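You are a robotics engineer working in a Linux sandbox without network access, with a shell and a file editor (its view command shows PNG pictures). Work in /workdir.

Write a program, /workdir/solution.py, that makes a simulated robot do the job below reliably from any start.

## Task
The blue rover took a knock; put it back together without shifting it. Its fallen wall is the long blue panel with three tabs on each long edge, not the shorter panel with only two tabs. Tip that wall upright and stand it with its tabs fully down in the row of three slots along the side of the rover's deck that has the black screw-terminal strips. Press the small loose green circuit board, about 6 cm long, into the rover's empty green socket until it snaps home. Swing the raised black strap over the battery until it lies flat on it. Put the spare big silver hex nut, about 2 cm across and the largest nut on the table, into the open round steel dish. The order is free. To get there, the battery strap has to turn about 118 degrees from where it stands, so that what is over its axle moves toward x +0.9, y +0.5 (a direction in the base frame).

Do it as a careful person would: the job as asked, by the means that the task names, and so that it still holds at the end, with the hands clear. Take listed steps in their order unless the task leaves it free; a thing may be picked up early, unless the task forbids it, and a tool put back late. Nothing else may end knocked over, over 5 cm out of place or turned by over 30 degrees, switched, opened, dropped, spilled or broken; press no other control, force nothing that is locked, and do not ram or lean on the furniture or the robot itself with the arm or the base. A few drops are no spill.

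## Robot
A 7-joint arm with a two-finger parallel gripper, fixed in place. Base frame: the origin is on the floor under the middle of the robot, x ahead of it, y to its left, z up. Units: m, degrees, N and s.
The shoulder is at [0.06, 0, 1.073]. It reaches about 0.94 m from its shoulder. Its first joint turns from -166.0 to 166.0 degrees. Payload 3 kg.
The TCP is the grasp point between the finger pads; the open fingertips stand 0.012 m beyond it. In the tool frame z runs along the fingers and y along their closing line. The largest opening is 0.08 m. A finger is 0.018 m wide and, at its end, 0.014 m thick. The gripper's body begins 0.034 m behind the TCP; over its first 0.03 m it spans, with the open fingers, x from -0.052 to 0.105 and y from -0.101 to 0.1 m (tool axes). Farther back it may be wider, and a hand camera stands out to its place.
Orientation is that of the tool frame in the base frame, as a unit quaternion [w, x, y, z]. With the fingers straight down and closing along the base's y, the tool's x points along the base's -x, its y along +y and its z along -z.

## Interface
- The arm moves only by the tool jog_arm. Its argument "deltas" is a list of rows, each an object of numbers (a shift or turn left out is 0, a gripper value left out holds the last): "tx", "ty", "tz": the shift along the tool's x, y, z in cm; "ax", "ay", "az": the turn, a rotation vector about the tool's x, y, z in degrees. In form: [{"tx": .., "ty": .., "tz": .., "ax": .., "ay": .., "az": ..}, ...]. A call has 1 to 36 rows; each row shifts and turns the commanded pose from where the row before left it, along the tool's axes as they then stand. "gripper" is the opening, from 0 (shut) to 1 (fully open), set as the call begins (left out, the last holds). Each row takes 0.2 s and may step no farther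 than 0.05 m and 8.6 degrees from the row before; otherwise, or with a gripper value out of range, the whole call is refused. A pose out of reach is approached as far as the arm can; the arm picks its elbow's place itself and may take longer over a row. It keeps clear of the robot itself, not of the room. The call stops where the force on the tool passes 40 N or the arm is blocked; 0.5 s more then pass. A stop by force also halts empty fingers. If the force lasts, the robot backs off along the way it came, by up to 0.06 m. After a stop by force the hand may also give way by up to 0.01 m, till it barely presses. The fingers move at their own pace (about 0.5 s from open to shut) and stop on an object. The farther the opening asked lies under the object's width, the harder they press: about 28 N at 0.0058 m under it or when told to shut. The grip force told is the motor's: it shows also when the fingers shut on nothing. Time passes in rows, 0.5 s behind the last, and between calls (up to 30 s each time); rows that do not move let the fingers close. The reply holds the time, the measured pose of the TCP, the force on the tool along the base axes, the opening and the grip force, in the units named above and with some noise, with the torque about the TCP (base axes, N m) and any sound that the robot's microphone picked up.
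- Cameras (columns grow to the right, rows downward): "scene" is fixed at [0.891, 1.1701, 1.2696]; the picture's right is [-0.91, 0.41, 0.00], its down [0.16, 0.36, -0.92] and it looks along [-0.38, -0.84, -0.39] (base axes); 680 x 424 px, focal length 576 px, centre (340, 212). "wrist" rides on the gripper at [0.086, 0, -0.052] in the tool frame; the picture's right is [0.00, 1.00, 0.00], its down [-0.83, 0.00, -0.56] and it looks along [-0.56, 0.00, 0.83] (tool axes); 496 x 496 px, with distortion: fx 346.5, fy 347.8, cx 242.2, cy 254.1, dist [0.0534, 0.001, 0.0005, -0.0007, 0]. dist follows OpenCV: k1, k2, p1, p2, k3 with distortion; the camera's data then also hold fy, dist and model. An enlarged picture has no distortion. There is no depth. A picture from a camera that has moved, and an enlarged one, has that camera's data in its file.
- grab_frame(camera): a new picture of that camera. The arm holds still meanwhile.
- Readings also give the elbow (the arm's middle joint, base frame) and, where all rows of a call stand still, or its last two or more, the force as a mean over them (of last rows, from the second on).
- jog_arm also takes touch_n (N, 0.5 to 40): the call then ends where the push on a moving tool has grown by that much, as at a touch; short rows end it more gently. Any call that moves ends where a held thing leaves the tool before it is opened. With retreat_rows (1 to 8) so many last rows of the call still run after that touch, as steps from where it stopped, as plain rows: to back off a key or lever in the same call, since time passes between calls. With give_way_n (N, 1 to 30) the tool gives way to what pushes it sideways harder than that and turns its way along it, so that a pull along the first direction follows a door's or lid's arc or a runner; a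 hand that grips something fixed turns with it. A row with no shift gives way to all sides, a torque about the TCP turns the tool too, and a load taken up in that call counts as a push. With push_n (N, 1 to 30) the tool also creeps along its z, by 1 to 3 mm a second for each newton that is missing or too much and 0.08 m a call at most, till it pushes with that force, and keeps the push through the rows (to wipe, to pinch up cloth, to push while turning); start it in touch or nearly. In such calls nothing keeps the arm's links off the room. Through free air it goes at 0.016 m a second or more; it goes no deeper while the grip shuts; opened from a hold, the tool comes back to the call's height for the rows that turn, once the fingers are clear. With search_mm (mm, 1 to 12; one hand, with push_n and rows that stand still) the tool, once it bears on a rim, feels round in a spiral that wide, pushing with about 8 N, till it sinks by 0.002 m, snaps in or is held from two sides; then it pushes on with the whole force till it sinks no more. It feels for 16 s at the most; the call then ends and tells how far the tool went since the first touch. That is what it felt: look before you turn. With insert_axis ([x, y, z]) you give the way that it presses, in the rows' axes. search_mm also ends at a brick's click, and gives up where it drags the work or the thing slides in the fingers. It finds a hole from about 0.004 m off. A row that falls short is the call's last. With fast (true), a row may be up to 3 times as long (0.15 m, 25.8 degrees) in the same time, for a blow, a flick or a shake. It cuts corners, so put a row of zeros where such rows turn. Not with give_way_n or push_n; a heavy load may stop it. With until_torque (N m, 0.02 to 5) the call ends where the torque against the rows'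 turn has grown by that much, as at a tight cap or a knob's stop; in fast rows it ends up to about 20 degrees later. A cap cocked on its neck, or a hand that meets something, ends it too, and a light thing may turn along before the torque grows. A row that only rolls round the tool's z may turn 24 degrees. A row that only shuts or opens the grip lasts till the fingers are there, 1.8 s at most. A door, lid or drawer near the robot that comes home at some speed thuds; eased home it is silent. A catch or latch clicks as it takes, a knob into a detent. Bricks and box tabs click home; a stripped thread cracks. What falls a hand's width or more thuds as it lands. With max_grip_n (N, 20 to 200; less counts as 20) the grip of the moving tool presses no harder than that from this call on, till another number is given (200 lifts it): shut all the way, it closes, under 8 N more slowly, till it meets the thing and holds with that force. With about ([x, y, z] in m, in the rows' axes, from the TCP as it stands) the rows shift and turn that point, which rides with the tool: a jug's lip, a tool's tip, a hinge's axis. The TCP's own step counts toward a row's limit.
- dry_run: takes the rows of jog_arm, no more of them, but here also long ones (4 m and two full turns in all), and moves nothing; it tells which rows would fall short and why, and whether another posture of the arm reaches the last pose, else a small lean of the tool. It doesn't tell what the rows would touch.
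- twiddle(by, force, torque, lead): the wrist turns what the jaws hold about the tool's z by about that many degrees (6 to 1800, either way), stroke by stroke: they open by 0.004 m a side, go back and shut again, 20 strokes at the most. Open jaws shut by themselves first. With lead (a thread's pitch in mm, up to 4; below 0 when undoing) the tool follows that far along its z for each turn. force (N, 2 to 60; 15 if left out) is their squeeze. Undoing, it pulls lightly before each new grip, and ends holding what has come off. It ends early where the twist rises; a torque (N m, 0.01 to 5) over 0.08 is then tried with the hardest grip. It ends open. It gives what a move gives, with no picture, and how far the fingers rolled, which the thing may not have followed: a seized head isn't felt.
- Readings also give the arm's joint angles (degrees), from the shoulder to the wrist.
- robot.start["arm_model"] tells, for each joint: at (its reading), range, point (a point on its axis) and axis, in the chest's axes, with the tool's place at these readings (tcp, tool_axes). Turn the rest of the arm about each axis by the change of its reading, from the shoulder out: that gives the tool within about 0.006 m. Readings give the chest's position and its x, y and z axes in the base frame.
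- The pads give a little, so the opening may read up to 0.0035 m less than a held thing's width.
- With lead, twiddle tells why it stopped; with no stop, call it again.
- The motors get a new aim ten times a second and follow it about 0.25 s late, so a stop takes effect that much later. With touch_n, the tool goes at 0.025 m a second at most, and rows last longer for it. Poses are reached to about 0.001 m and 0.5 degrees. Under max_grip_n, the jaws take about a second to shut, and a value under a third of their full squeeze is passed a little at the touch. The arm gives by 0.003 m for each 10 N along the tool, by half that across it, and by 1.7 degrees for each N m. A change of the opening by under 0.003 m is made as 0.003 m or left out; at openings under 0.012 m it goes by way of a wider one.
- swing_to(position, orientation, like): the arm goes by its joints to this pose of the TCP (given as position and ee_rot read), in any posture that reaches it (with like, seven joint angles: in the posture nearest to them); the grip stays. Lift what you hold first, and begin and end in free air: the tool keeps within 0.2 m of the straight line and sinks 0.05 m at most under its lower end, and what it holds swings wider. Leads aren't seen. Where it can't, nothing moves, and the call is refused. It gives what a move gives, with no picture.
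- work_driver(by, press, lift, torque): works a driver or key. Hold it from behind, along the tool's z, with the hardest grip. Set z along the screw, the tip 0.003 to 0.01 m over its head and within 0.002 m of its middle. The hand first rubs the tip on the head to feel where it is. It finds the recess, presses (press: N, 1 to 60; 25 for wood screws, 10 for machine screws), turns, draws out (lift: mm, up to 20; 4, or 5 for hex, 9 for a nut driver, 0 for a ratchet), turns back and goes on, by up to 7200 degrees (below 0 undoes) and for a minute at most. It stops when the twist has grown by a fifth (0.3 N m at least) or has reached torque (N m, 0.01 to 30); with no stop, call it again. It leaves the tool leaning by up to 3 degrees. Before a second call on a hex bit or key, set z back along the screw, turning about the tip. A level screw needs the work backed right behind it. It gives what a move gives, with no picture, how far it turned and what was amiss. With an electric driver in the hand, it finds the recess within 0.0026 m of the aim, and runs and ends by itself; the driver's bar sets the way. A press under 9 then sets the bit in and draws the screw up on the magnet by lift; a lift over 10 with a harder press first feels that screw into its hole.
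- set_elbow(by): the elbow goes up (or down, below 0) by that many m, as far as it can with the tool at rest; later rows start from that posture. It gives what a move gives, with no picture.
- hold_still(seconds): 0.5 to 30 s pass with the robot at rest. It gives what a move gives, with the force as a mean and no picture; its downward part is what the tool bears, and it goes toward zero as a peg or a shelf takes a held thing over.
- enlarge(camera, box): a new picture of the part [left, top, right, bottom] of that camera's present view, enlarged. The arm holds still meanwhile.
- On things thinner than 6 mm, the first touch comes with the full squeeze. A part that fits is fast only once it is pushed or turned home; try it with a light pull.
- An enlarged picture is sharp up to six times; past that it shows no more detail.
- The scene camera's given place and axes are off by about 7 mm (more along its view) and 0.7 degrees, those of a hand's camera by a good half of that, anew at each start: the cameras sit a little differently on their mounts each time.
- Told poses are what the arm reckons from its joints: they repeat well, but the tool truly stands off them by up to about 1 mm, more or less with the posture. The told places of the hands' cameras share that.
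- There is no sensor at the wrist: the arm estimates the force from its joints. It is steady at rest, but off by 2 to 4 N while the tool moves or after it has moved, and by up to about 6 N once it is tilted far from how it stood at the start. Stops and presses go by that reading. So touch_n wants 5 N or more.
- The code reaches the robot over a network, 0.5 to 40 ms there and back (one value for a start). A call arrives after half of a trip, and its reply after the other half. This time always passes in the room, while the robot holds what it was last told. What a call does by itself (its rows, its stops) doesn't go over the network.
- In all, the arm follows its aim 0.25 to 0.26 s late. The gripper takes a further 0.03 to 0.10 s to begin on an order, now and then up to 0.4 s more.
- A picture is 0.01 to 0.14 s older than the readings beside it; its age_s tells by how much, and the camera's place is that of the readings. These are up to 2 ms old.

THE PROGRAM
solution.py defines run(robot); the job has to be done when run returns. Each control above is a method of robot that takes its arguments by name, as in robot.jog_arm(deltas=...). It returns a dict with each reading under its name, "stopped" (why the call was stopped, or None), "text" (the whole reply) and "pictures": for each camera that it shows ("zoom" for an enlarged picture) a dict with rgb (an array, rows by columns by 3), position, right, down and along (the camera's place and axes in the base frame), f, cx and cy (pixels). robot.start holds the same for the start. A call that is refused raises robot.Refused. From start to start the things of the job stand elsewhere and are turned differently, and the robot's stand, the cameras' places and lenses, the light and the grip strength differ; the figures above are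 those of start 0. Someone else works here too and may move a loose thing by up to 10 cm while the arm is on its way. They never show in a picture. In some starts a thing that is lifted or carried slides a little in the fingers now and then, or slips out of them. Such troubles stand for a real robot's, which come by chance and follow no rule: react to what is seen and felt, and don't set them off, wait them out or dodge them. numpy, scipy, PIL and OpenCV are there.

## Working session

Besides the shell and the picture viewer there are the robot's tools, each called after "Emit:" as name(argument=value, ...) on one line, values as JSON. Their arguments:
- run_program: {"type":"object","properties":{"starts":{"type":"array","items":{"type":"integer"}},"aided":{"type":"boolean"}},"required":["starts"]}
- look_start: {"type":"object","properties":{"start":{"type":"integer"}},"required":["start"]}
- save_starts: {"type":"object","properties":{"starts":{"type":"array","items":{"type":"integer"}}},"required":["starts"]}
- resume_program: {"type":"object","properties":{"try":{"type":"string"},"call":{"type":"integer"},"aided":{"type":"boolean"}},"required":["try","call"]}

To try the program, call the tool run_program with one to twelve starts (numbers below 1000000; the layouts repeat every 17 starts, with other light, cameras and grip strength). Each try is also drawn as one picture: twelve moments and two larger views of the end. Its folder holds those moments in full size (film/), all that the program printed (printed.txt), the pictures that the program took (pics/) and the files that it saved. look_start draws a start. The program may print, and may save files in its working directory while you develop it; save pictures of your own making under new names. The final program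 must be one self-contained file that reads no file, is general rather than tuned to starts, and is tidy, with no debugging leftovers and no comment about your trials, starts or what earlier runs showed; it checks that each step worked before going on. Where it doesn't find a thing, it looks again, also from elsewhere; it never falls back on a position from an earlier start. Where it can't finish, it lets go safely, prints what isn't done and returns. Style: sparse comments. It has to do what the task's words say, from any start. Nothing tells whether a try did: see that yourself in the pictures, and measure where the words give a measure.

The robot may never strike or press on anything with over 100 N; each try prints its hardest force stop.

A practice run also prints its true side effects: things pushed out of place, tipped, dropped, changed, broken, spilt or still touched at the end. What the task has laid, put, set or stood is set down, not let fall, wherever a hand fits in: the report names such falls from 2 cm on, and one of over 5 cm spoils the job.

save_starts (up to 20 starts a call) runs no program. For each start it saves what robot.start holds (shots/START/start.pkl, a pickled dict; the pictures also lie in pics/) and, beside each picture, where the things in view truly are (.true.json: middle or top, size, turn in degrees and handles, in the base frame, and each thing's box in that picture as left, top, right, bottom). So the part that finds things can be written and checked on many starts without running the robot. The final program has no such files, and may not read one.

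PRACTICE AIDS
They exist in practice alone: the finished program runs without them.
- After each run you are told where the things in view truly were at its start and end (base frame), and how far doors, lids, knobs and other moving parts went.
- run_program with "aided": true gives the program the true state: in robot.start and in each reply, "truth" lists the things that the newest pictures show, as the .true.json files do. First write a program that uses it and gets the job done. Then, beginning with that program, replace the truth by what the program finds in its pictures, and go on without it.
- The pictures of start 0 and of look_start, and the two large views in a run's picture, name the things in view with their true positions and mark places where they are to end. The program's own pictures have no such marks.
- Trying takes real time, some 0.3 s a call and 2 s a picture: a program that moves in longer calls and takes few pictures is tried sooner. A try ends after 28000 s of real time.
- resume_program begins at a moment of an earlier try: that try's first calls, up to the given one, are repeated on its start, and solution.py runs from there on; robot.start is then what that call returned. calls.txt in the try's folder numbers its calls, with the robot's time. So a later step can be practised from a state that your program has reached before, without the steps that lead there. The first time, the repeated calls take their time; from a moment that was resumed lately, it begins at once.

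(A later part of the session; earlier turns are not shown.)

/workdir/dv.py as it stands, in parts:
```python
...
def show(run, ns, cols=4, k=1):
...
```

```bash
cd /workdir && cat src/d_arm.py hooks.py mk.sh dv.py
```

```text
# ---------------------------------------------------------------- the arm

SHOULDER = np.array([60.0, 0.0, 1073.0])
FINGERTIP, FULL_GAP, CAMERA_LEAN = 12.4, 80.0, 34.2
CRUISE = BENCH_HEIGHT + DECK_HEIGHT + 150
HAND_POINTS = np.vstack([lattice((-34, 0, 34), np.linspace(-101, 101, 9), (-34, -65, -100)),
                         lattice((-52, 52, 80, 105), (-22, 22), (-34, -70))])


def hand(position, yaw, lean=0.0):
    """Fingers down and the camera looking toward yaw; lean tips the camera toward straight down."""
    return level(position, yaw).nudged(ry=180 + lean)


def azimuth(position):
    return bearing(position - SHOULDER)


def hand_angles(pose):
    """Yaw and lean, the yaw counted within the range of the last joint."""
    middle = azimuth(pose.p) + 46
    return np.array([middle + wrap(bearing(pose.R[:, 1]) - 90 - middle),
                     np.degrees(np.arctan2(pose.R[2, 0], -pose.R[2, 2]))])


def rows_through(start, way, step, turn):
    rows = []
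    for goal in way:
        change = start.inverse() @ goal
        count = int(max(np.linalg.norm(change.p) / step, np.linalg.norm(change.twist) / turn)) + 1
        spin = change.twist / count
        for i in range(count):
            shift = change.p @ Pose().nudged(0, 0, 0, *spin * i).R / count / 10
            rows.append(dict(zip(('tx', 'ty', 'tz', 'ax', 'ay', 'az'), map(float, (*shift, *spin)))))
        start = goal
    return rows


def route(start, goal, height):
    """Up to that height, across, and down to the goal."""
    first, last = (pose + UP * max(0, height - pose.p[2]) for pose in (start, goal))
    angles, change = hand_angles(first), hand_angles(last) - hand_angles(first)
    if apart(first.p, last.p) < 3 and abs(change).max() < 8:
        return [goal]
    stops = np.linspace(0, 1, 3 + int(abs(change[0]) // 45))[1:-1]
    return [first, *(hand(first.p + t * (last.p - first.p), *angles + t * change) for t in stops), last, goal]


class Arm:
    def __init__(self, robot):
        self.robot, self.lens, self.sounds = robot, robot.start['pictures']['wrist'], ''
        self.read(robot.start)
        self.aim = self.pose
        self.mount = self.pose.inverse() @ told_place(self.lens)

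    def read(self, reply):
        w, x, y, z = reply['ee_rot']
        self.pose = Pose(1000 * np.array(reply['position']), Rotation.from_quat([x, y, z, w]).as_matrix())
        self.gap, self.stopped, self.rested = 1000 * reply['width'], reply['stopped'], False
        self.sounds += str(reply.get('heard') or '')

    def rest(self):
        if not self.rested:
            self.read(self.robot.hold_still(seconds=0.5))
            self.rested = True

    def jog(self, way, step, turn=7, **options):
        rows = rows_through(self.aim, way, step, turn)
        for i in range(0, len(rows), 36):
            self.read(self.robot.jog_arm(deltas=rows[i:i + 36], **options))
            if self.stopped:
                break
        astray = self.stopped or np.linalg.norm(self.pose.p - way[-1].p) > 1.2
        self.aim = self.pose if astray else way[-1]

    def move(self, *way, step=40, **options):
        self.jog(way, step, **options)
        if self.stopped or np.linalg.norm(self.pose.p - way[-1].p) > 20:
            raise Trouble(f'a move ended early ({self.stopped})')

    def travel(self, goal, height=CRUISE, **options):
        self.move(*route(self.aim, goal, height), **options)

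    def reaches(self, goal, *onward):
        rows = rows_through(self.aim, route(self.aim, goal, CRUISE) + list(onward), 2000, 90)
        return 'would fall short: row' not in self.robot.dry_run(deltas=rows)['text']

    def settle(self, goal, within=0.3, lever=40):
        """Closes in on the goal till points up to lever along the tool's x are within that of their places."""
        probes = np.array([(lever, 0, lever / 2), (-lever, 0, lever / 2)])
        self.move(goal, step=10)
        for _ in range(6):
            self.rest()
            if apart(self.pose(probes), goal(probes)).max() < within and abs(self.pose.p - goal.p)[2] < 0.7:
                break
            self.aim = self.pose
            self.move(goal.nudged(rz=1) + 2 * UP, goal)

    def feel_to(self, goal, beyond=0, short=3, down=-UP):
        """Creeps to the goal, or that far beyond it, till it touches; false if it is stopped too far short."""
        for force in (5, 7, 9):
            self.jog([goal + beyond * down], 1.4, touch_n=force)
            if 'left the tool' in str(self.stopped):
                raise Trouble('the load slipped out of the fingers')
            if (goal.p - self.pose.p) @ down < short:
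                return True
        return False

    def press(self, force):
        self.read(self.robot.jog_arm(deltas=[{}] * 5, push_n=force))
        # The command stays sunk by as much as the arm gives.
        self.aim = self.pose + UP * -0.3 * force

    def rub(self, x, y, force):
        """Slides by that much along the tool's x and y while it pushes along its z."""
        self.read(self.robot.jog_arm(deltas=[{'tx': x / 20, 'ty': y / 20}] * 2, push_n=force))
        self.aim = self.pose + UP * -0.3 * force

    def grip(self, gap):
        self.read(self.robot.jog_arm(deltas=[{}], gripper=gap / FULL_GAP))

    def looking_at(self, target, distance, yaw, lean=CAMERA_LEAN):
        tool = hand((0, 0, 0), yaw, lean)
        return tool + (target - (tool @ self.mount)([0, 0, distance]))

    def look(self, target=None, radius=0):
        """A picture from the wrist, enlarged to that radius about the target if one is given."""
        self.rest()
        camera = self.pose @ self.mount
        whole = View(self.lens, camera)
        half = np.inf if target is None else max(42, radius * whole.pixels_per_mm(target))
        if half > 220:
            return View(self.robot.grab_frame(camera='wrist')['pictures']['wrist'], camera, self.gap)
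        middle = whole.project([target])[0].clip(half, whole.size - half)
        corners = [int(c) for c in (*middle - half, *middle + half)]
        return View(self.robot.enlarge(camera='wrist', box=corners)['pictures']['zoom'], camera, self.gap)




import pickle as _pk
np.set_printoptions(precision=2, suppress=True, linewidth=200)
_views, _log = [], open('trace.txt', 'w')
def _say(*a): print(*a, file=_log, flush=True)
def _fmt(x):
    if isinstance(x, Pose): return f'<{x.p} z{x.R[:, 2]} yaw{x.yaw:.2f}>'
    if isinstance(x, Part): return x.name
    if isinstance(x, (float, np.floating)): return f'{x:.2f}'
    if isinstance(x, (tuple, list)): return '(' + ', '.join(map(_fmt, x)) + ')'
    return '' if callable(x) or isinstance(x, (View, Arm, Job)) else str(x)
def _keep(look):
    def wrapped(self, *a, **k):
        v = look(self, *a, **k); n = len(_views); _views.append(1); v.n = n
        d = dict(v.__dict__, rgb=v.rgb.astype(np.uint8), camera=(v.camera.p, v.camera.R), tool=(self.pose.p, self.pose.R))
        _pk.dump(d, open(f'v{n:03d}.pkl', 'wb'))
        return v
    return wrapped
Arm.look = _keep(Arm.look)
def _trace(owner, name, after):
    f = getattr(owner, name)
    def wrapped(self, *a, **k):
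        try: r = f(self, *a, **k)
        except Exception as e:
            _say(f'{name}{_fmt(a)} RAISED {e!r}'); raise
        _say(f'v{len(_views) - 1} {name} {after(self, a, r)}'); return r
    setattr(owner, name, wrapped)
def _state(s): return f'at {s.pose.p} F{s.force} gap {s.gap:.1f} {(s.stopped or "")[11:45]}'
def _err(s, g): e = g.inverse() @ s.pose; return f'err {e.p} {e.twist}'
_trace(Arm, 'feel_to', lambda s, a, r: f'{r} ' + _err(s, a[0]) + ' ' + _state(s))
_trace(Arm, 'settle', lambda s, a, r: _err(s, a[0]))
_trace(Arm, 'press', lambda s, a, r: f'{a} ' + _state(s))
_trace(Arm, 'rub', lambda s, a, r: _state(s))
_trace(Arm, 'grip', lambda s, a, r: f'{_fmt(a)} ' + _state(s))
_trace(Job, 'calibrate', lambda s, a, r: f'{_fmt(s.rover)} mount {s.arm.mount.p}')
_trace(Job, 'locate', lambda s, a, r: f'{a[0].name} {_fmt(a[0].pose)} rel {s.rover.inverse()(a[0].pose.p)}')
_trace(Job, 'measure_rover', lambda s, a, r: _fmt(s.rover.inverse() @ r))
_trace(Job, 'trace_board', lambda s, a, r: f'{r} ' + _fmt((s.rover @ SEAT).inverse() @ s.board.pose))
for _n in ('strap_is_flat', 'nut_is_in_dish', 'wall_in_hand', 'take', 'shut_strap', 'stow_nut', 'seat_board', 'tip_wall', 'stand_wall', 'wall_is_home', 'shift_wall', 'find_rover', 'board_is_on'):
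    if hasattr(Job, _n): _trace(Job, _n, lambda s, a, r: f'{_fmt(a[:1])} -> {_fmt(r)}')
_recover = Job.recover
def _recover2(self):
    import sys
    print('T:', str(sys.exc_info()[1])[:70], (self.rover or Pose()).inverse()(self.arm.pose.p).round()); _recover(self)
Job.recover = _recover2
_bf = best_fit
def best_fit(views, shape, guesses, *a, **k):
    s, p = _bf(views, shape, guesses, *a, **k)
    name = {id(WALL): 'wall', id(BOARD): 'board', id(NUT): 'nut', id(dish_edges): 'dish', id(rover_edges): 'rover'}.get(id(shape), '?')
    _say(f'   fit {name} v{getattr(views[0], "n", -1)} {s:.2f} {_fmt(p)}')
    if p is not None: _pk.dump((name, [getattr(v, 'n', -1) for v in views], p.p, p.R, s, [(g.p, g.R) for g in guesses]), open('fits.pk', 'ab'))
    return s, p
_read = Arm.read
def _read2(self, reply):
    _read(self, reply); self.force = np.array(reply['ft_force'])
    if reply.get('heard') or (reply['stopped'] and 'changed by as much' not in reply['stopped']): _say('  !!', reply.get('heard'), reply['stopped'], _state(self))
Arm.read = _read2
#!/bin/sh
cd /workdir; cat src/*.py > final.py; cat final.py hooks.py > solution.py; python3 -m pyflakes final.py 2>/dev/null; python3 -c "import final"
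import sys, glob, pickle, numpy as np, cv2, time
exec(''.join(open(f).read() for f in sorted(glob.glob('/workdir/src/*.py'))))
np.set_printoptions(precision=2, suppress=True, linewidth=170)
def draw(view, shape, pose, im=None, k=2, reach=1.2):
    if im is None: im = cv2.resize((255*(view.rgb/255)**0.75).astype(np.uint8)[..., ::-1], None, fx=k, fy=k, interpolation=cv2.INTER_CUBIC)
    m = view.match(shape, pose, reach)
    if len(m):
        e = misses(view, m, pose)
        for p, q, ok, s in zip(view.project(pose(m[:, :3])), e, m[:, 8], m[:, 7]):
            cv2.circle(im, tuple(np.int32(((p + 0.5) * k - 0.5) * 16)), 16, (0, 255, 0) if ok and abs(q) < max(1, 0.6 * s) else (0, 0, 255), -1, cv2.LINE_AA, 4)
    return im
def sheet(ims, cols, f='v/m.png'):
    ims = list(ims); h = max(i.shape[0] for i in ims); w = max(i.shape[1] for i in ims)
    ims = [np.pad(i, ((0, h - i.shape[0]), (0, w - i.shape[1]), (0, 0))) for i in ims]
    while len(ims) % cols: ims.append(np.zeros_like(ims[0]))
    cv2.imwrite(f, np.vstack([np.hstack(ims[i:i + cols]) for i in range(0, len(ims), cols)]))
def oldview(f, mount=None, gap=80):
    p = pickle.load(open(f, 'rb')); tool = Pose(p['tcp'] * 1000, p['R'])
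    v = View(p, told_place(p) if mount is None else tool @ mount, gap); v.tool = tool; v.name = f.split('/')[-1][:-4]
    return v

def calview(p, gap=80):
    q = dict(p, f=p['K'][0,0], fy=p['K'][1,1], cx=p['K'][0,2]+.5, cy=p['K'][1,2]+.5)
    v = View(q, Pose(p['c']*1000, p['A']), gap); v.name = p['name']; return v
def seg_fit(views, poses, a, b, kind, reach=2.5, free_z=False):
    """refine a level segment: returns new ends"""
    a, b = np.array(a, float), np.array(b, float); t = (b - a) / np.linalg.norm(b - a); n = np.cross(UP, t)
    for rc in (reach, reach / 2, 0.8):
        rows = []
        for v, pose in zip(views, poses):
            def shape(eye):
                e = segment(a, b, kind if kind != 'slot' else BLUE, 1)
                if kind == 'slot' and np.cross(t, UP) @ (eye - a) > 0: e[:, 6] = LIGHT
                return e
            m = v.match(shape, pose, rc); m = m[m[:, 8] > 0]
            if not len(m): continue
            e0 = misses(v, m, pose); e1 = misses(v, m, pose.nudged(*n * .1)); e2 = misses(v, m, pose.nudged(z=.1))
            s = (m[:, :3] - (a + b) / 2) @ t / np.linalg.norm(b - a) * 2
            rows.append(np.c_[e0, (e1 - e0) * 10, (e1 - e0) * 10 * s, (e2 - e0) * 10] / np.maximum(1, m[:, 7:8] * .3))
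        R = np.vstack(rows); x = np.zeros(3)
        for sp in (4, 2, 1, 1, .7):
            w = 1 / (1 + ((R[:, 0] + R[:, 1:] @ x) / sp) ** 2) ** 2
            x = -np.linalg.solve(R[:, 1:].T * w @ R[:, 1:] + np.diag([.01, .1, .1 if free_z else 1e9]), R[:, 1:].T * w @ R[:, 0])
        a = a + n * (x[0] - x[1]) + UP * x[2]; b = b + n * (x[0] + x[1]) + UP * x[2]
    return a, b, len(R), round(float(w.mean()), 2)
def getview(run, n, mount=None):
    d = pickle.load(open(glob.glob(f'/workdir/runs/{run[0]:03d}_start{run[1]}/v{n:03d}.pkl')[0], 'rb'))
    v = View.__new__(View); v.__dict__.update(d); v.rgb = np.float32(v.rgb); v.tool = Pose(*d['tool'])
    v.camera = Pose(*d['camera']) if mount is None else v.tool @ mount
    return v
def pic(v, k=1):
    im = cv2.resize((255*(v.rgb/255)**0.75).astype(np.uint8)[..., ::-1], None, fx=k, fy=k, interpolation=cv2.INTER_AREA if k < 1 else cv2.INTER_CUBIC)
    cv2.putText(im, str(v.n), (4, 16), 0, 0.55, (0, 255, 255), 2); return im
SH = dict(wall=WALL, board=BOARD, nut=NUT, dish=dish_edges, rover=rover_edges)
def fits(run):
    f = open(f'/workdir/runs/{run[0]:03d}_start{run[1]}/fits.pk', 'rb'); out = []
    while True:
        try: n, vs, p, R, s, g = pickle.load(f); out.append((n, vs, Pose(p, R), s, [Pose(*a) for a in g]))
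        except EOFError: return out
def show(run, ns, cols=4, k=1):
    F = fits(run); ims = []
    for n in ns:
        v = getview(run, n); im = pic(v, k)
        for name, vs, p, s, g in F:
            if n in vs: draw(v, SH[name], p, im, k); cv2.putText(im, f'{name} {s:.2f}', (50, 16), 0, 0.55, (0, 255, 255), 2)
        ims.append(im)
    sheet(ims, cols)

import re
def rover_of(run):
    t = re.search(r'calibrate <\[(.*?)\].*?yaw([-\d.]+)', open(f'/workdir/runs/{run[0]:03d}_start{run[1]}/trace.txt').read())
    return level([float(x) for x in t[1].split()], float(t[2]))
def ortho(v, rover, z, vr, ur, k=2, grid=50):
    vs, us = np.arange(vr[0], vr[1], 1 / k), np.arange(ur[1], ur[0], -1 / k)
    P = rover(lattice(vs, us, [z])); im = v.sample(v.project(P).reshape(len(us), len(vs), 2))
    im = (255 * (im / 255).clip(0, 1) ** 0.75).astype(np.uint8)[..., ::-1].copy(); im[~v.shows(P).reshape(im.shape[:2])] = 0
    for a in range(-1000, 1000, grid):
        x, y = int((a - vr[0]) * k), int((ur[1] - a) * k)
        cv2.putText(im, str(a), (x + 2, 12), 0, 0.45, (0, 255, 255), 1); cv2.putText(im, str(a), (2, y - 2), 0, 0.45, (0, 255, 255), 1)
        for b in range(-1000, 1000, grid): cv2.drawMarker(im, (x, int((ur[1] - b) * k)), (0, 255, 255), cv2.MARKER_CROSS, 7)
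    return im
```

```bash
cd /workdir && cat src/e_job.py
```

```text
# ---------------------------------------------------------------- the job

TRIES = 8
SPIRAL = np.array([(0.14 * angle * np.cos(angle), 0.14 * angle * np.sin(angle)) for angle in 3.5 * np.arange(40) ** 0.5])


class Job:
    def __init__(self, robot):
        self.arm, self.rover, self.bench = Arm(robot), None, BENCH_HEIGHT
        self.wall = Part('wall', WALL, guess_wall, 150, (12, 8, 4, 2, 1), 0.8, 0.7)
        self.board = Part('board', BOARD, guess_board, 38, (4, 2.5, 1.5, 0.7), 0.35, 0.6)
        self.nut = Part('nut', NUT, guess_nut, 20, (2.5, 1.5, 1, 0.6), 0.4, 0.75)
        self.dish = Part('dish', dish_edges, guess_dish, 60, (4, 3, 2, 1), 1.2, 0.5)
        self.origin = self.board_print = None
        self.strap_pressed = self.board_snapped = self.board_pressed = self.wall_pressed = False

    def see_to(self, is_done, step):
        """Repeats the step till it is seen to be done; returns what is amiss if it never is."""
        amiss = 'it did not hold'
        for attempt in range(TRIES + 1):
            try:
                if is_done():
                    return None
                if attempt < TRIES:
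                    step()
            except (Trouble, self.arm.robot.Refused) as trouble:
                amiss = str(trouble)
                self.recover()
        return amiss

    def recover(self):
        """Puts back what is still in the fingers and lifts the hand clear."""
        arm = self.arm
        with suppress(Trouble, arm.robot.Refused):
            if self.origin and arm.gap > 4:
                arm.travel(self.origin + 10 * UP, self.rover.p[2] + 75, step=15)
                arm.feel_to(self.origin, 6)
        with suppress(Trouble, arm.robot.Refused):
            self.let_go()

    # ---- finding things

    def look_down(self, spot, height, lean=CAMERA_LEAN):
        """Puts the camera straight over the spot, or as near to that as the arm reaches."""
        now = hand_angles(self.arm.aim)[0]
        for lean in (lean, 50):
            for yaw in sorted(azimuth(spot) + np.array([-90, 90, 135, 170]), key=lambda y: abs(y - now)):
                pose = self.arm.looking_at(spot, height, yaw, lean)
                if self.arm.reaches(pose):
                    self.arm.travel(pose, gripper=1.0)
                    return True
        return False

    def spots_about(self, middle, spacing, height):
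        """Places ahead of the robot and in its reach, to the left of middle first."""
        around = [level((*middle[:2], height), azimuth(middle) + angle)((spacing, 0, 0))
                  for angle in (110, 70, -110, -70, 0, 150, -150)]
        return [spot for spot in around if 300 < apart(spot, SHOULDER) < 850]

    def find_rover(self):
        arm, height = self.arm, BENCH_HEIGHT + DECK_HEIGHT
        picture = arm.robot.grab_frame(camera='scene')['pictures']['scene']
        ahead = np.array([600, 0, height])
        patches = find_patches(View(picture, told_place(picture)), ahead, 700, BLUE, DECK_SIZE, 0.1)
        spots = [patch.p for patch in patches if 300 < apart(patch.p, SHOULDER) < 850]
        spots += [ahead] + self.spots_about(ahead, 330, height)
        arm.move(arm.aim + 0.4 * (spots[0] - arm.aim.p) * [1, 1, 0])
        for spot in spots:
            for _ in range(2):
                if not self.look_down(spot, 380):
                    break
                view = arm.look()
                patches = find_patches(view, spot, 280, BLUE, DECK_SIZE, 0.15, 1)
                if not patches:
                    break
                guesses = [patches[0].nudged(rz=yaw).nudged(*-DECK_MIDDLE) for yaw in range(0, 360, 90)]
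                score, rover = best_fit([view], rover_edges, guesses, (14, 10, 6, 4, 2, 1), 1, (20, 20, 8, 0, 0, 5))
                if score > 0.7 and apart(rover(DECK_MIDDLE), spot) < 100:
                    return self.calibrate(rover, view)
                spot = patches[0].p
        raise Trouble('the rover was not found')

    def calibrate(self, rover, view):
        """Views of the deck from all sides give both the rover's pose and the camera's true mount."""
        arm, middle, views = self.arm, rover(DECK_MIDDLE), [view]
        for yaw, lean, distance in ((-80, 0, 270), (0, 0, 270), (90, 34, 260), (120, 0, 270), (170, 34, 340)):
            pose = arm.looking_at(middle, distance, azimuth(middle) + yaw, lean)
            if arm.reaches(pose):
                arm.travel(pose)
                views.append(arm.look())
        rover, correction = fit(views, rover_edges, rover, (20, 20, 8, 0, 0, 5),
                                (24, 18, 14, 11, 8, 6, 4, 3, 2, 1.5, 1), (4, 4, 8, 0.6, 0.6, 0.6))
        if agreement(views, rover_edges, rover, 1) < 0.7:
            raise Trouble('the views of the rover disagree')
        arm.mount, self.rover, self.bench = arm.mount @ correction, rover, rover.p[2] - DECK_HEIGHT

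    def measure_rover(self, over, *targets):
        """The rover as it shows from the posture of work, in which the arm's own errors cancel."""
        arm = self.arm
        poses = (hand(self.rover(over), self.rover.yaw + yaw) for yaw in (-90, 90))
        pose = next(filter(arm.reaches, poses), None)
        if pose is None:
            raise Trouble('the rover is out of reach')
        arm.travel(pose, gripper=1.0)
        views = [arm.look()] + [arm.look(self.rover(target), 50) for target in targets]
        score, rover = best_fit(views, rover_edges, [self.rover], (5, 3, 2, 1, 0.7), 0.6, (3, 3, 1, 0, 0, 0.5))
        if score < 0.6:
            self.find_rover()
            raise Trouble('the rover was not where it had been')
        return rover

    def seek(self, part, spot, half):
        """Looks for the part on the bench about the spot, from where the camera is."""
        for guesses in part.guess(self.arm.look(), np.array([*spot[:2], self.bench]), half):
            if self.off_deck(guesses[0].p) > 0 and part.confirm([self.arm.look(guesses[0].p, part.radius)], guesses):
                return True
        return False

    def locate(self, part):
        known = [other.pose.p for other in (part, self.dish, self.nut) if other.pose]
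        for spot in known[:2] + self.spots_about(self.rover(DECK_MIDDLE), 350, self.bench):
            spot = np.array([*spot[:2], self.bench])
            if self.look_down(spot, 390) and self.seek(part, spot, 280):
                return
        raise Trouble(f'the {part.name} was not found')

    def check_place(self, part):
        if not part.confirm([self.arm.look(part.pose.p, part.radius)], [part.pose]):
            raise Trouble(f'the {part.name} has left its place')

    def off_deck(self, points):
        return (abs(self.rover.inverse()(points) - DECK_MIDDLE)[..., :2] - np.divide(DECK_SIZE, 2)).max(-1)

    # ---- handling things

    def clear(self, tool):
        """Whether the hand's body keeps off the bench, the rover and the dish."""
        points = tool(HAND_POINTS)
        floor = np.where(self.off_deck(points) < 28, DECK_HEIGHT + 40, 3)
        if self.dish.pose:
            floor = np.maximum(floor, (apart(points, self.dish.pose.p) < DISH_RADIUS + 20) * (DISH_HEIGHT + 5))
        return (points[:, 2] > self.bench + floor).all()

    def approach(self, part, grasps, gap, height):
        """Hovers over a workable grasp, another one after each miss; returns it in the part's axes."""
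        arm = self.arm
        workable = [grasp for grasp in grasps if self.clear(grasp) and arm.reaches(grasp + height * UP, grasp)]
        if not workable:
            raise Trouble(f'there is no way to the {part.name}')
        grasp = workable[part.blocked % len(workable)]
        arm.travel(grasp + height * UP, gripper=gap / FULL_GAP)
        return part.pose.inverse() @ grasp

    def take(self, part, grasp, width, beyond=0, down=-UP):
        """Shuts the fingers on the part; returns its pose in the tool's axes."""
        arm = self.arm
        if not arm.feel_to(grasp, beyond, down=down):
            part.blocked += 1
            raise Trouble(f'something is in the way at the {part.name}')
        arm.grip(0)
        part.width = width
        self.check_hold(part)
        self.origin, held = arm.pose, arm.pose.inverse() @ part.pose
        return held + (0, (grasp.inverse() @ part.pose).p[1] - held.p[1], 0)

    def check_hold(self, part):
        if not -3.5 < self.arm.gap - part.width < 2.5:
            raise Trouble(f'the {part.name} is not in the fingers')

    def carry(self, part, held, *way):
        try:
            self.arm.move(*way, step=14)
            self.check_hold(part)
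        finally:
            part.pose = self.arm.pose @ held

    def let_go(self, rise=40):
        self.origin = None
        self.arm.grip(min(self.arm.gap + 7, FULL_GAP))
        self.arm.move(self.arm.aim + rise * UP, step=10)

    # ---- the strap

    def strap_is_flat(self):
        if not (self.strap_pressed and self.look_down(self.rover(STRAP_AXLE + (25, 0, 0)), 230)):
            return False
        view = self.arm.look()
        green = [tint(view.sample(view.project(self.rover(STRAP_AXLE + lattice(range(12, 44, 3), ys, [3])))[None]),
                      GREEN).mean() for ys in (range(-6, 7, 3), range(-45, -25, 3))]
        return green[0] < 0.3 * green[1]

    def shut_strap(self):
        arm = self.arm
        for yaw in (0, 180):
            way = [hand(self.rover(STRAP_AXLE + (x, 0, z + FINGERTIP)), self.rover.yaw + yaw)
                   for x, z in ((-50, 90), (-48, 34), (5, 34), (25, 28), (30, 12), (30, 3))]
            if arm.reaches(*way):
                break
        arm.travel(way[0], gripper=0.0)
        arm.move(way[1], step=10, touch_n=12)
        arm.move(*way[2:5], step=5, touch_n=12)
        if not arm.feel_to(way[5], 5):
            raise Trouble('the strap does not go down')
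        arm.press(8)
        self.strap_pressed = True
        arm.move(way[5] + 70 * UP, step=15)

    # ---- the nut

    def nut_is_in_dish(self):
        self.locate(self.dish)
        floor = self.dish.pose.p + DISH_FLOOR * UP
        view = self.arm.look(floor, 40)
        return any(apart(guesses[0].p, floor) < 32 and self.nut.confirm([view], guesses)
                   for guesses in guess_nut(view, floor, 35))

    def stow_nut(self):
        arm, nut, dish = self.arm, self.nut, self.dish
        self.locate(nut)
        yaws = sorted(nut.pose.yaw + np.arange(30, 360, 60), key=lambda y: abs(wrap(y - azimuth(nut.pose.p) - 20)))
        grasp = self.approach(nut, [hand((*nut.pose.p[:2], self.bench + FINGERTIP + 0.7), y) for y in yaws], 28, 45)
        self.check_place(nut)
        held = self.take(nut, nut.pose @ grasp, NUT_FLATS)
        drop = hand(dish.pose.p + UP * (DISH_FLOOR + FINGERTIP), hand_angles(arm.aim)[0])
        self.carry(nut, held, *route(arm.aim, drop + 30 * UP, drop.p[2] + 30))
        self.check_place(dish)
        if not arm.feel_to(drop + (dish.pose.p - drop.p) * [1, 1, 0], 4, 4):
            raise Trouble('something is in the way in the dish')
        self.let_go()

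    # ---- the board

    def trace_board(self):
        """Finds the board by its print near where it was last; false if it does not show there."""
        arm, board = self.arm, self.board
        height = self.rover(SEAT.p)[2] if self.off_deck(board.pose.p) < 20 else self.bench
        spot = np.array([*board.pose.p[:2], height])
        self.look_down(spot, 330 if height == self.bench else 230)
        for shift in sorted(lattice((-60, 0, 60), (-60, 0, 60), [0]), key=np.linalg.norm):
            pose = self.board_print.find([arm.look(spot + shift, 50)], height)
            if pose:
                views = [arm.look(pose.p, 40)]
                self.look_down(pose.p, 330 if height == self.bench else 230, 10)
                board.pose = self.board_print.find(views + [arm.look(pose.p, 40)], pose.p[2]) or pose
                return True
        return False

    def board_is_on(self, seat):
        off = seat.inverse() @ self.board.pose
        return np.linalg.norm(off.p[:2]) < 2.3 and off.tilt < 8 and abs(off.R[0, 1]) < 0.1

    def lay_board(self, seat, on_bench):
        arm, board = self.arm, self.board
        if on_bench:
            grasps = [hand((*board.pose.p[:2], self.bench + FINGERTIP), board.pose.yaw + turn) for turn in (0, 180)]
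            grasp = self.approach(board, grasps, 31, 45)
            self.check_place(board)
            held = self.take(board, board.pose @ grasp, 20.6, 4)
        else:
            grasps = [board.pose @ hand(SHIELD + FINGERTIP * UP, turn) for turn in (0, 180, 90, -90)]
            grasp = board.pose @ self.approach(board, sorted(grasps, key=lambda g: abs(g.R[2, 1]) // 0.1), 16, 30)
            arm.settle(grasp.nudged(z=-10), 0.5, 0)
            held = self.take(board, grasp, SHIELD_WIDTH, 3, grasp.R[:, 2])
        place = seat @ held.inverse()
        place = hand(place.p, hand_angles(place)[0])
        height = place.p[2] + (22 if apart(arm.pose.p, place.p) > 20 else 4)
        self.carry(board, held, *route(arm.aim + 4 * UP, place + 6 * UP, height))
        arm.settle(place + 6 * UP, 0.35, 25)
        self.check_hold(board)
        arm.feel_to(place, 3)
        self.let_go(25)

    def seat_board(self):
        arm, board = self.arm, self.board
        arm.sounds = ''
        seat = self.measure_rover(SEAT.p + 65 * UP, SEAT.p) @ SEAT
        thumb = hand(seat.p + UP * (FINGERTIP + 2.5), hand_angles(arm.aim)[0])
        on_bench = not (self.board_print and self.trace_board()) or board.pose.p[2] < self.bench + 4
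        if on_bench:
            self.locate(board)
            self.board_print = self.board_print or Print(board.view, board.pose, 1.2, (25, 9.5))
        if self.board_pressed or not self.board_is_on(seat):
            self.board_pressed = False
            self.lay_board(seat, on_bench)
            if not (self.trace_board() and self.board_is_on(seat)):
                raise Trouble('the board lies beside its seat')
        arm.travel(thumb + 20 * UP, gripper=0.0)
        arm.settle(thumb + 6 * UP, 0.5, 0)
        self.board_pressed = arm.feel_to(thumb, 4)
        for force in (10, 14, 18, 22, 26, 30):
            if self.board_pressed and 'snap' not in arm.sounds:
                arm.press(force)
        self.board_snapped = 'snap' in arm.sounds
        arm.move(thumb + 50 * UP, step=10)

    # ---- the wall

    def tip_wall(self):
        arm, wall = self.arm, self.wall
        grasp = hand(wall.pose((6.5, 33.4, 0)), bearing(wall.pose.R[:, 1]), 35).nudged(z=-FINGERTIP)
        grasp = self.approach(wall, [grasp.nudged(z=-25)], 56, 30).nudged(z=25)
        self.check_place(wall)
        grasp = wall.pose @ grasp
        arm.move(grasp.nudged(z=-25), step=5, touch_n=8)
        held = self.take(wall, grasp, 36.6, down=grasp.R[:, 2])
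        self.origin = None
        hinge = level(wall.pose((0, -36.2, 0)) - UP * SHEET / 2, bearing(wall.pose.R[:, 1]) - 90)
        swings = [hinge.nudged(rx=angle) @ hinge.inverse() for angle in range(0, 91, 6)]
        upright = swings[-1] @ wall.pose
        self.carry(wall, held, *[swing @ grasp + 3 * UP for swing in swings])
        arm.feel_to(swings[-1] @ grasp, 5)
        wall.pose = upright
        arm.grip(58)
        arm.move(arm.aim.nudged(z=-20) + 30 * UP, arm.aim.nudged(z=-20) + 80 * UP, step=15)

    def wall_in_hand(self, expected):
        guesses = [self.arm.pose @ expected.nudged(x, y) for x in (0, -3, 3) for y in (0, -3)]
        score, pose = best_fit([self.arm.look()], WALL, guesses, (2.5, 1.5, 1, 0.6, 0.4), 0.3, (3, 1, 1, 0, 0.3, 1))
        if score < 0.8:
            raise Trouble('the wall sits badly in the fingers')
        return self.arm.pose.inverse() @ pose

    def stand_wall(self):
        arm, wall = self.arm, self.wall
        rover = self.measure_rover((0, 15, 75), (0, 55, 0), (0, -25, 0))
        home = rover @ WALL_HOME
        self.locate(wall)
        if wall.pose.tilt < 45:
            self.tip_wall()
        grasp = self.approach(wall, [hand(wall.pose((0, 31.5, 0)), wall.pose.yaw + turn) for turn in (0, 180)], 40, 40)
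        self.check_place(wall)
        held = self.take(wall, wall.pose @ grasp, SHEET)
        self.carry(wall, held, arm.aim + 15 * UP)
        held = self.wall_in_hand(held)
        place = home @ held.inverse()
        place, over = hand(place.p, hand_angles(place)[0]), (SHEET + 5) * UP
        entry = place + rover.R[:, 1] * max(200, (arm.pose.p - place.p) @ rover.R[:, 1]) + over
        self.carry(wall, held, *route(arm.aim, entry, entry.p[2]), place + over)
        arm.settle(place + (SHEET + 3) * UP, 0.3, 85)
        self.check_hold(wall)
        arm.feel_to(place + SHEET * UP, 4)
        for step in np.diff(SPIRAL, axis=0):
            if arm.pose.p[2] < place.p[2] + SHEET - 2.5:
                break
            arm.rub(*step, 5)
        arm.aim = arm.pose
        if not arm.feel_to(place + (arm.pose.p - place.p) * [1, 1, 0], 3, 2):
            raise Trouble('the tabs do not go into the slots')
        arm.press(8)
        self.let_go(50)
        self.wall_pressed = True

    def wall_is_home(self):
        if not self.wall_pressed:
            return False
        arm = self.arm
        home = self.rover @ WALL_HOME
        views = []
        for yaw, lean in ((180, 0), (0, 0)):
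            arm.travel(arm.looking_at(home.p, 270, self.rover.yaw + yaw, lean), gripper=1.0)
            views.append(arm.look())
        best_fit(views, WALL, [home], (4, 2, 1), 0.8, (2, 3, 1, 1, 0.5, 2))
        return True


def run(robot):
    job = Job(robot)
    amiss = job.see_to(lambda: job.rover, job.find_rover)
    if amiss:
        print('Nothing is done:', amiss)
        return
    steps = {'the strap is not shut': (job.strap_is_flat, job.shut_strap),
             'the nut is not in the dish': (job.nut_is_in_dish, job.stow_nut),
             'the board is not in its socket': (lambda: job.board_snapped, job.seat_board),
             'the wall is not in its slots': (job.wall_is_home, job.stand_wall)}
    for name, step in steps.items():
        amiss = job.see_to(*step)
        if amiss:
            print(f'Not done, {name}: {amiss}')
```

```bash
cd /workdir && ls runs/022_start4 | head -80 | tr '\n' ' '; cat runs/022_start4/printed.txt; grep -n "" runs/022_start4/trace.txt | tail -90 | cut -c1-190
```

```text
calls.txt film film.png fits.pk pics printed.txt solution.py trace.txt v000.pkl v001.pkl v002.pkl v003.pkl v004.pkl v005.pkl v006.pkl v007.pkl v008.pkl v009.pkl v010.pkl v011.pkl v012.pkl v013.pkl v014.pkl v015.pkl v016.pkl v017.pkl v018.pkl v019.pkl v020.pkl v021.pkl v022.pkl v023.pkl v024.pkl v025.pkl v026.pkl v027.pkl v028.pkl v029.pkl v030.pkl v031.pkl v032.pkl v033.pkl v034.pkl v035.pkl v036.pkl v037.pkl v038.pkl v039.pkl v040.pkl v041.pkl v042.pkl v043.pkl v044.pkl v045.pkl v046.pkl v047.pkl v048.pkl v049.pkl v050.pkl v051.pkl v052.pkl v053.pkl v054.pkl v055.pkl v056.pkl v057.pkl v058.pkl v059.pkl v060.pkl v061.pkl v062.pkl v063.pkl v064.pkl v065.pkl v066.pkl v067.pkl v068.pkl v069.pkl v070.pkl v071.pkl T: the wall has left its place [-140.  331.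  -18.]
T: the tabs do not go into the slots [-2. -3. 72.]
T: the rover was not where it had been [ 87.  10. 260.]
T: the wall was not found [-200.  -89.  224.]
T: the wall was not found [-200.  -90.  225.]
T: the wall was not found [-200.  -90.  223.]
T: the wall was not found [-199.  -89.  224.]
T: the wall was not found [-199.  -90.  223.]
Not done, the wall is not in its slots: the wall was not found
95:v39 rub at [509.5 202.6 897. ] F[3.  1.8 3.2] gap 12.6 
96:v39 rub at [509.  202.8 897. ] F[3.1 1.4 5.2] gap 12.6 
97:v39 rub at [508.3 203.4 897.1] F[1.4 0.9 5.9] gap 12.6 
98:v39 rub at [508.2 204.7 897.1] F[1.5 1.3 4.6] gap 12.6 
99:v39 rub at [508.1 204.9 897.1] F[0.5 1.8 6.3] gap 12.6 
100:v39 rub at [508.4 205.7 897.1] F[1.1 0.6 6.4] gap 12.6 
101:v39 rub at [509.4 206.3 897.1] F[1.1 0.9 6.5] gap 12.6 
102:v39 rub at [509.8 206.3 897.1] F[0.1 1.8 6.1] gap 12.6 
103:v39 rub at [510.4 206.1 897. ] F[0.1 2.2 4.6] gap 12.6 
104:v39 rub at [511.3 206.  897.2] F[-0.3  2.3  6.8] gap 12.6 
105:v39 rub at [511.9 205.  896.9] F[0.7 3.  4.4] gap 12.6 
106:v39 rub at [512.5 204.  896.9] F[0.6 4.1 3.3] gap 12.6 
107:v39 rub at [512.7 203.5 896.8] F[-0.2  3.3  6.2] gap 12.6 
108:v39 rub at [512.6 202.9 897.1] F[1.2 3.6 3.6] gap 12.6 
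109:v39 rub at [511.8 202.1 896.9] F[-0.3  2.6  6.5] gap 12.6 
110:v39 rub at [511.2 201.9 896.9] F[1.  2.2 4.2] gap 12.6 
111:v39 rub at [510.1 201.5 897. ] F[1.6 2.8 2.4] gap 12.6 
112:v39 rub at [509.8 201.5 897. ] F[1.7 2.6 4.9] gap 12.6 
113:v39 rub at [508.7 201.7 897. ] F[2.2 2.3 4.4] gap 12.6 
114:v39 rub at [508.2 202.8 897. ] F[0.7 0.8 5.2] gap 12.6 
115:v39 rub at [507.3 203.1 897. ] F[0.8 1.9 3.7] gap 12.6 
116:v39 rub at [507.4 203.9 896.9] F[-1.1  1.6  4.3] gap 12.6 
117:v39 rub at [507.6 204.4 896.9] F[-1.   0.6  6.2] gap 12.6 
118:v39 rub at [507.9 205.6 896.9] F[-0.6  0.8  5.8] gap 12.6 
119:v39 rub at [508. 206. 897.] F[-0.6  1.1  4.3] gap 12.6 
120:v39 feel_to False err [ -0.28  -0.51 -16.48] [-0.21 -0.14 -0.1 ] at [508.3 206.5 897. ] F[0.7 2.  1.1] gap 12.6 row 4: the force on the tool chang
121:stand_wall() RAISED Trouble('the tabs do not go into the slots')
122:  !! None stopped in row 1: the force on the tool passed its limit at 46 N (the readings are from after the stop); the commanded pose is now the measured one at [382.5 425.5 841. ] F[-0.
123:v39 grip (19.60) at [382.6 425.4 839.9] F[-0.6  1.3  0.8] gap 19.6 
124:v39 wall_is_home () -> False
125:   fit rover v40 0.56 <[509.57 211.   823.78] z[0. 0. 1.] yaw33.45>
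126:   fit rover v43 0.11 <[611.88 267.44 802.23] z[0. 0. 1.] yaw172.35>
127:   fit rover v44 0.86 <[516.83 201.35 825.06] z[0. 0. 1.] yaw33.58>
128:   fit rover v45 0.94 <[517.07 200.96 824.93] z[0. 0. 1.] yaw33.46>
129:v50 calibrate <[516.71 201.12 823.91] z[0. 0. 1.] yaw33.49> mount [ 82.47   2.8  -41.85]
130:v50 find_rover () -> None
131:measure_rover((0, 15, 75), (0, 55, 0), (0, -25, 0)) RAISED Trouble('the rover was not where it had been')
132:stand_wall() RAISED Trouble('the rover was not where it had been')
133:v50 grip (80.00) at [ 584.1  257.7 1083.8] F[-0.5  2.1  0.7] gap 79.5 
134:v50 wall_is_home () -> False
135:   fit rover v51 0.95 <[516.45 201.38 823.93] z[0. 0. 1.] yaw33.47>
136:v53 measure_rover <[-0.08  0.36  0.02] z[0. 0. 1.] yaw-0.01>
137:   fit wall v55 0.27 <[590.14 428.87 745.26] z[-0.  0. -1.] yaw-144.92>
138:   fit wall v58 0.33 <[380.96 414.74 775.21] z[0.9  0.44 0.  ] yaw116.06>
139:   fit wall v62 0.13 <[451.19 380.45 745.26] z[0. 0. 1.] yaw123.61>
140:   fit wall v63 0.31 <[396.   434.98 775.21] z[ 0.71  0.7  -0.  ] yaw-45.31>
141:locate(wall) RAISED Trouble('the wall was not found')
142:stand_wall() RAISED Trouble('the wall was not found')
143:v64 grip (80.00) at [ 399.2   16.6 1047.7] F[-0.3  0.7  1.4] gap 79.5 
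144:v64 wall_is_home () -> False
145:   fit rover v65 0.96 <[516.44 201.2  823.89] z[0. 0. 1.] yaw33.40>
146:v67 measure_rover <[-0.18  0.21 -0.02] z[0. 0. 1.] yaw-0.09>
147:   fit wall v69 0.29 <[589.74 427.87 745.26] z[-0.  0. -1.] yaw-145.06>
148:   fit wall v72 0.35 <[380.53 414.82 775.21] z[0.9  0.44 0.  ] yaw116.21>
149:   fit wall v76 0.18 <[392.08 451.14 745.26] z[ 0.  0. -1.] yaw134.72>
150:   fit wall v77 0.29 <[393.23 438.56 775.21] z[ 0.71  0.7  -0.  ] yaw-45.25>
151:locate(wall) RAISED Trouble('the wall was not found')
152:stand_wall() RAISED Trouble('the wall was not found')
153:v78 grip (80.00) at [ 399.8   15.8 1049.2] F[0.4 0.6 0.6] gap 79.5 
154:v78 wall_is_home () -> False
155:   fit rover v79 0.98 <[516.55 201.2  823.84] z[0. 0. 1.] yaw33.38>
156:v81 measure_rover <[-0.09  0.15 -0.07] z[0. 0. 1.] yaw-0.11>
157:   fit wall v83 0.27 <[589.62 428.94 745.26] z[-0.  0. -1.] yaw-144.91>
158:   fit wall v86 0.34 <[380.53 414.89 775.21] z[0.9  0.44 0.  ] yaw116.11>
159:   fit wall v90 0.19 <[398.12 452.   745.26] z[0. 0. 1.] yaw131.22>
160:   fit wall v91 0.29 <[393.77 438.38 775.21] z[ 0.71  0.7  -0.  ] yaw-45.18>
161:locate(wall) RAISED Trouble('the wall was not found')
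162:stand_wall() RAISED Trouble('the wall was not found')
163:v92 grip (80.00) at [ 399.7   15.9 1046.9] F[0.6 3.1 1.8] gap 79.5 
164:v92 wall_is_home () -> False
165:   fit rover v93 0.98 <[516.58 201.08 824.09] z[0. 0. 1.] yaw33.49>
166:v95 measure_rover <[-0.12  0.04  0.18] z[0. 0. 1.] yaw-0.00>
167:   fit wall v97 0.28 <[591.11 428.11 745.26] z[-0.  0. -1.] yaw-145.04>
168:   fit wall v100 0.34 <[381.07 413.91 775.21] z[ 0.9   0.44 -0.  ] yaw-63.84>
169:   fit wall v105 0.19 <[397.88 451.3  745.26] z[0. 0. 1.] yaw131.22>
170:   fit wall v106 0.31 <[395.83 435.48 775.21] z[ 0.71  0.7  -0.  ] yaw-45.27>
171:locate(wall) RAISED Trouble('the wall was not found')
172:stand_wall() RAISED Trouble('the wall was not found')
173:v107 grip (80.00) at [ 400.    16.9 1048.2] F[-0.3  2.4  2.9] gap 79.5 
174:v107 wall_is_home () -> False
175:   fit rover v108 0.97 <[516.55 201.33 823.87] z[0. 0. 1.] yaw33.50>
176:v110 measure_rover <[-0.01  0.27 -0.04] z[0. 0. 1.] yaw0.01>
177:   fit wall v112 0.27 <[590.14 428.36 745.26] z[-0.  0. -1.] yaw-144.83>
178:   fit wall v115 0.34 <[380.61 414.06 775.21] z[ 0.9   0.44 -0.  ] yaw-63.80>
179:   fit wall v120 0.17 <[391.98 450.39 745.26] z[ 0.  0. -1.] yaw134.67>
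180:   fit wall v121 0.31 <[395.65 435.49 775.21] z[ 0.71  0.7  -0.  ] yaw-45.31>
181:locate(wall) RAISED Trouble('the wall was not found')
182:stand_wall() RAISED Trouble('the wall was not found')
183:v122 grip (80.00) at [ 399.8   16.4 1046.7] F[-1.6  1.9  0.2] gap 79.5 
184:v122 wall_is_home () -> False
```

View /workdir/runs/022_start4/film.png

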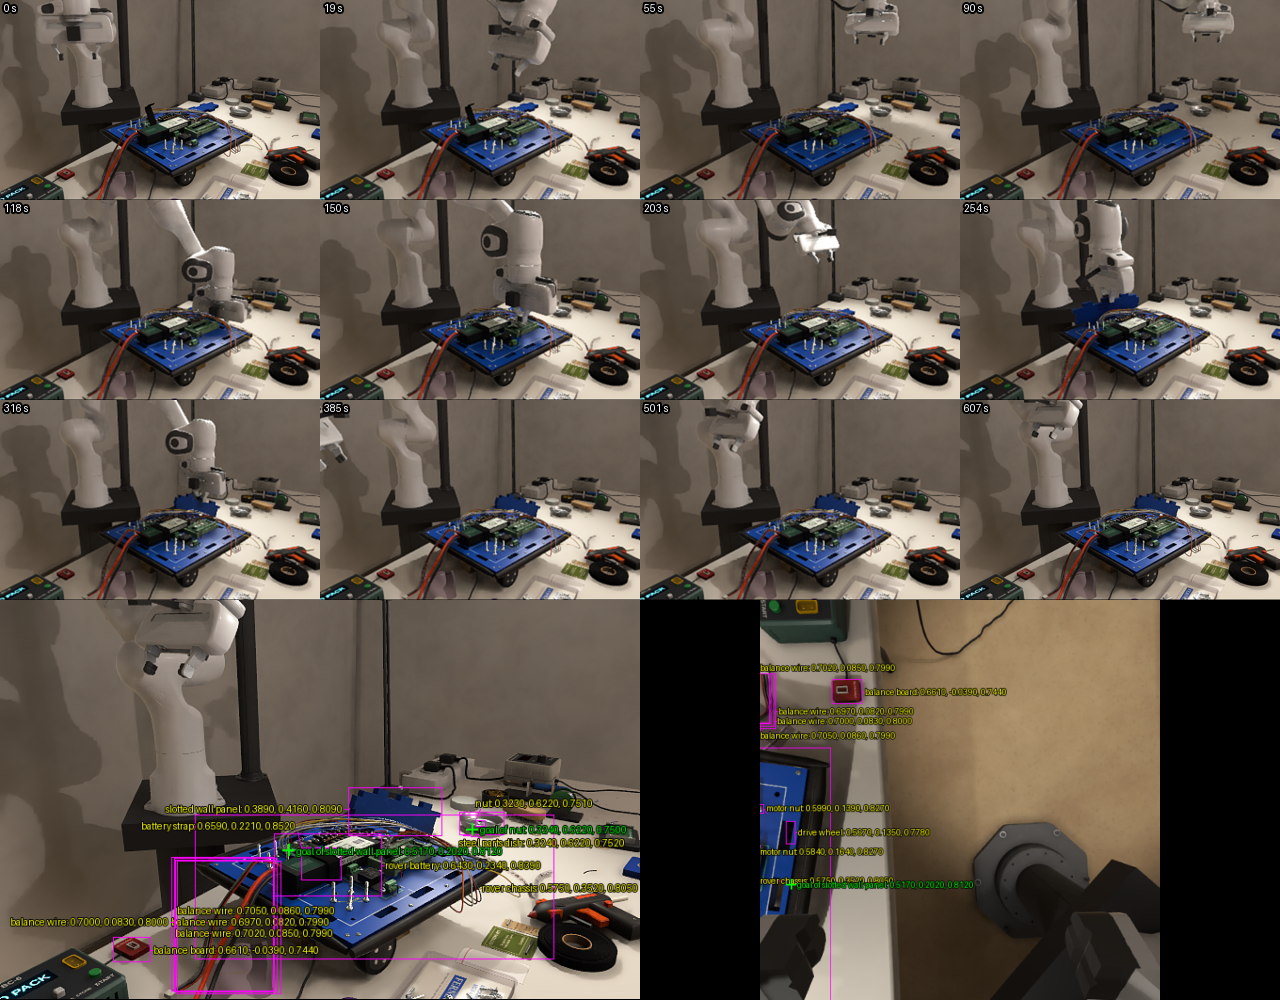

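```bash
cd /workdir && grep -n "" runs/022_start4/trace.txt | sed -n 52,86p | cut -c1-190; python3 -c "
from dv import *
show((22,4),[32,33,34,35,36,37,38,39],4,0.7)"; for s in 1 2 3 5; do echo $s; grep -c " rub " runs/022_start$s/trace.txt; grep -A4 wall_in_hand runs/022_start$s/trace.txt | cut -c1-170; done
```

```text
52:v25 wall_is_home () -> False
53:   fit rover v26 0.97 <[507.55 211.09 824.41] z[0. 0. 1.] yaw30.17>
54:v28 measure_rover <[ 0.15  0.9  -0.25] z[0. 0. 1.] yaw-0.24>
55:   fit wall v30 0.96 <[269.59 446.61 746.01] z[0. 0. 1.] yaw120.08>
56:v30 locate wall <[269.59 446.61 746.01] z[0. 0. 1.] yaw120.08> rel [-85.86 324.46 -78.65]
57:   fit wall v31 0.02 <[265.14 440.46 746.01] z[0. 0. 1.] yaw121.02>
58:tip_wall() RAISED Trouble('the wall has left its place')
59:stand_wall() RAISED Trouble('the wall has left its place')
60:v31 grip (62.90) at [219.3 425.1 807.1] F[0.3 3.  1. ] gap 62.9 
61:v31 wall_is_home () -> False
62:   fit rover v32 0.97 <[507.38 210.85 824.72] z[0. 0. 1.] yaw30.05>
63:v34 measure_rover <[-0.12  0.78  0.06] z[0. 0. 1.] yaw-0.36>
64:   fit wall v36 0.98 <[344.91 399.45 746.01] z[0. 0. 1.] yaw119.60>
65:v36 locate wall <[344.91 399.45 746.01] z[0. 0. 1.] yaw119.60> rel [-44.78 245.67 -78.65]
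66:   fit wall v37 0.99 <[344.6  399.48 746.01] z[0. 0. 1.] yaw119.69>
67:v37 feel_to True err [-1.03  0.47  0.22] [-0.01 -0.2   0.19] at [305.8 384.3 755.4] F[-2.   3.2  1.7] gap 55.9 
68:v37 grip (0) at [305.7 384.2 755.4] F[-2.1  3.2  1.2] gap 36.6 
69:v37 take (wall) -> <[28.63  6.5  31.32] z[ 0.57 -0.   -0.82] yaw-90.19>
70:v37 feel_to True err [-0.8   0.03 -0.3 ] [-0.04  0.18 -0.06] at [387.  431.1 817.2] F[-1.5  0.8  0.7] gap 36.6 row 4: the force on the tool chang
71:v37 grip (58) at [387.  431.1 817.2] F[-1.3  0.8  0.6] gap 57.3 
72:v37 tip_wall () -> None
73:   fit wall v38 0.99 <[382.9  420.07 775.86] z[0.87 0.5  0.  ] yaw119.88>
74:v38 feel_to True err [ 0.74 -1.42  0.26] [ 0.2  -0.11 -0.21] at [381.3 420.  807.1] F[0.6 0.8 2.7] gap 39.6 
75:v38 grip (0) at [381.4 420.  807.5] F[ 0.1 -0.3  3.6] gap 12.6 
76:v38 take (wall) -> <[-0.71  0.   31.64] z[-0.  1. -0.] yaw0.11>
77:   fit wall v39 1.00 <[380.96 420.78 788.52] z[ 0.86  0.5  -0.  ] yaw120.25>
78:v39 wall_in_hand (<[-0.71  0.   31.64] z[-0.  1. -0.] yaw0.11>) -> <[ 0.7  -0.28 32.49] z[ 0.  1. -0.] yaw-0.25>
79:v39 settle err [ 0.03 -0.07 -0.98] [ 0.1  -0.06 -0.04]
80:v39 feel_to False err [ 0.18  0.47 -3.98] [ 0.1  -0.06 -0.04] at [510.3 204.1 897.2] F[2.2 1.8 0.2] gap 12.6 row 5: the force on the tool chang
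81:v39 rub at [510.2 204.1 897.2] F[2.8 1.1 4.9] gap 12.6 
82:v39 rub at [510.4 204.2 897.2] F[0.9 1.5 5.5] gap 12.6 
83:v39 rub at [510.3 203.6 897.2] F[1.9 2.2 3.4] gap 12.6 
84:v39 rub at [510.4 203.4 897.2] F[1.3 1.8 4.1] gap 12.6 
85:v39 rub at [510.1 203.5 897.2] F[2.  1.9 6.1] gap 12.6 
86:v39 rub at [509.2 203.7 897.1] F[2.7 1.2 5.2] gap 12.6 
1
1
v39 wall_in_hand (<[ 1.29  0.   31.02] z[-0.   -1.   -0.01] yaw179.83>) -> <[ 1.56 -0.24 31.68] z[-0. -1. -0.] yaw179.85>
v39 settle err [0.82 0.24 0.35] [-0.31 -0.08  0.  ]
v39 feel_to True err [0.77 0.33 0.35] [-0.31 -0.08  0.1 ] at [512.  276.6 892.2] F[ 0.5 -0.1 -2.3] gap 12.5 row 6: the force on the tool chang
v39 rub at [511.3 275.7 887.6] F[ 0.4  0.4 -3.1] gap 12.5 
v39 feel_to True err [-0.4   0.69  0.25] [ 0.1  -0.06  0.1 ] at [512.1 275.7 879.6] F[ 1.4 -0.8 -0.4] gap 12.5 row 8: the force on the tool chang
2
0
v42 wall_in_hand (<[-0.28  0.   30.4 ] z[-0. -1. -0.] yaw179.74>) -> <[-0.12 -0.23 30.42] z[-0. -1. -0.] yaw179.72>
v42 settle err [-0.   -0.15 -0.4 ] [-0.21 -0.14  0.05]
v42 feel_to True err [-0.71 -0.33  4.1 ] [-0.21 -0.14  0.05] at [440.5 275.  886.5] F[ 2.  -0.1 -0.7] gap 12.5 
v42 feel_to True err [-0.11  0.98 -0.4 ] [-0.01 -0.26  0.21] at [441.4 275.4 878.3] F[0.5 0.2 1.5] gap 12.5 row 9: the force on the tool chang
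v42 press (8,) at [441.2 275.7 878.3] F[1.9 0.7 6.3] gap 12.5 
3
1
v38 wall_in_hand (<[-0.93  0.   31.04] z[ 0. -1. -0.] yaw-179.78>) -> <[-0.39 -0.29 31.2 ] z[-0. -1. -0.] yaw179.85>
v38 settle err [ 0.03  0.13 -0.18] [-0.26  0.01 -0.17]
v38 feel_to True err [0.03 0.13 0.82] [-0.26  0.01 -0.01] at [511.2 206.4 890.8] F[ 0.6  0.9 -0.3] gap 12.6 row 5: the force on the tool chang
v38 rub at [511.  205.8 889.1] F[-0.7  1.1 -0.8] gap 12.6 
v38 feel_to True err [-0.17 -0.1   0.52] [-0.14  0.21 -0.17] at [511.  205.6 878.4] F[ 0.2 -0.8  0.3] gap 12.6 row 10: the force on the tool chan
5
0
v38 wall_in_hand (<[ 0.36  0.   30.76] z[ 0. -1.  0.] yaw-179.76>) -> <[ 1.06  0.37 31.37] z[ 0.01 -1.    0.  ] yaw-179.65>
v38 settle err [0.58 0.   0.43] [0.01 0.26 0.01]
v38 feel_to True err [0.31 0.66 4.53] [0.01 0.26 0.01] at [477.  240.7 887.2] F[-0.4  0.3 -0.3] gap 12.6 
v38 feel_to True err [-0.09 -0.05  0.43] [ 0.21  0.14 -0.24] at [477.  240.6 878.6] F[-0.8  0.2  1.8] gap 12.6 row 8: the force on the tool chang
v38 press (8,) at [476.8 240.4 878.5] F[-0.7  1.   5.1] gap 12.6 
```

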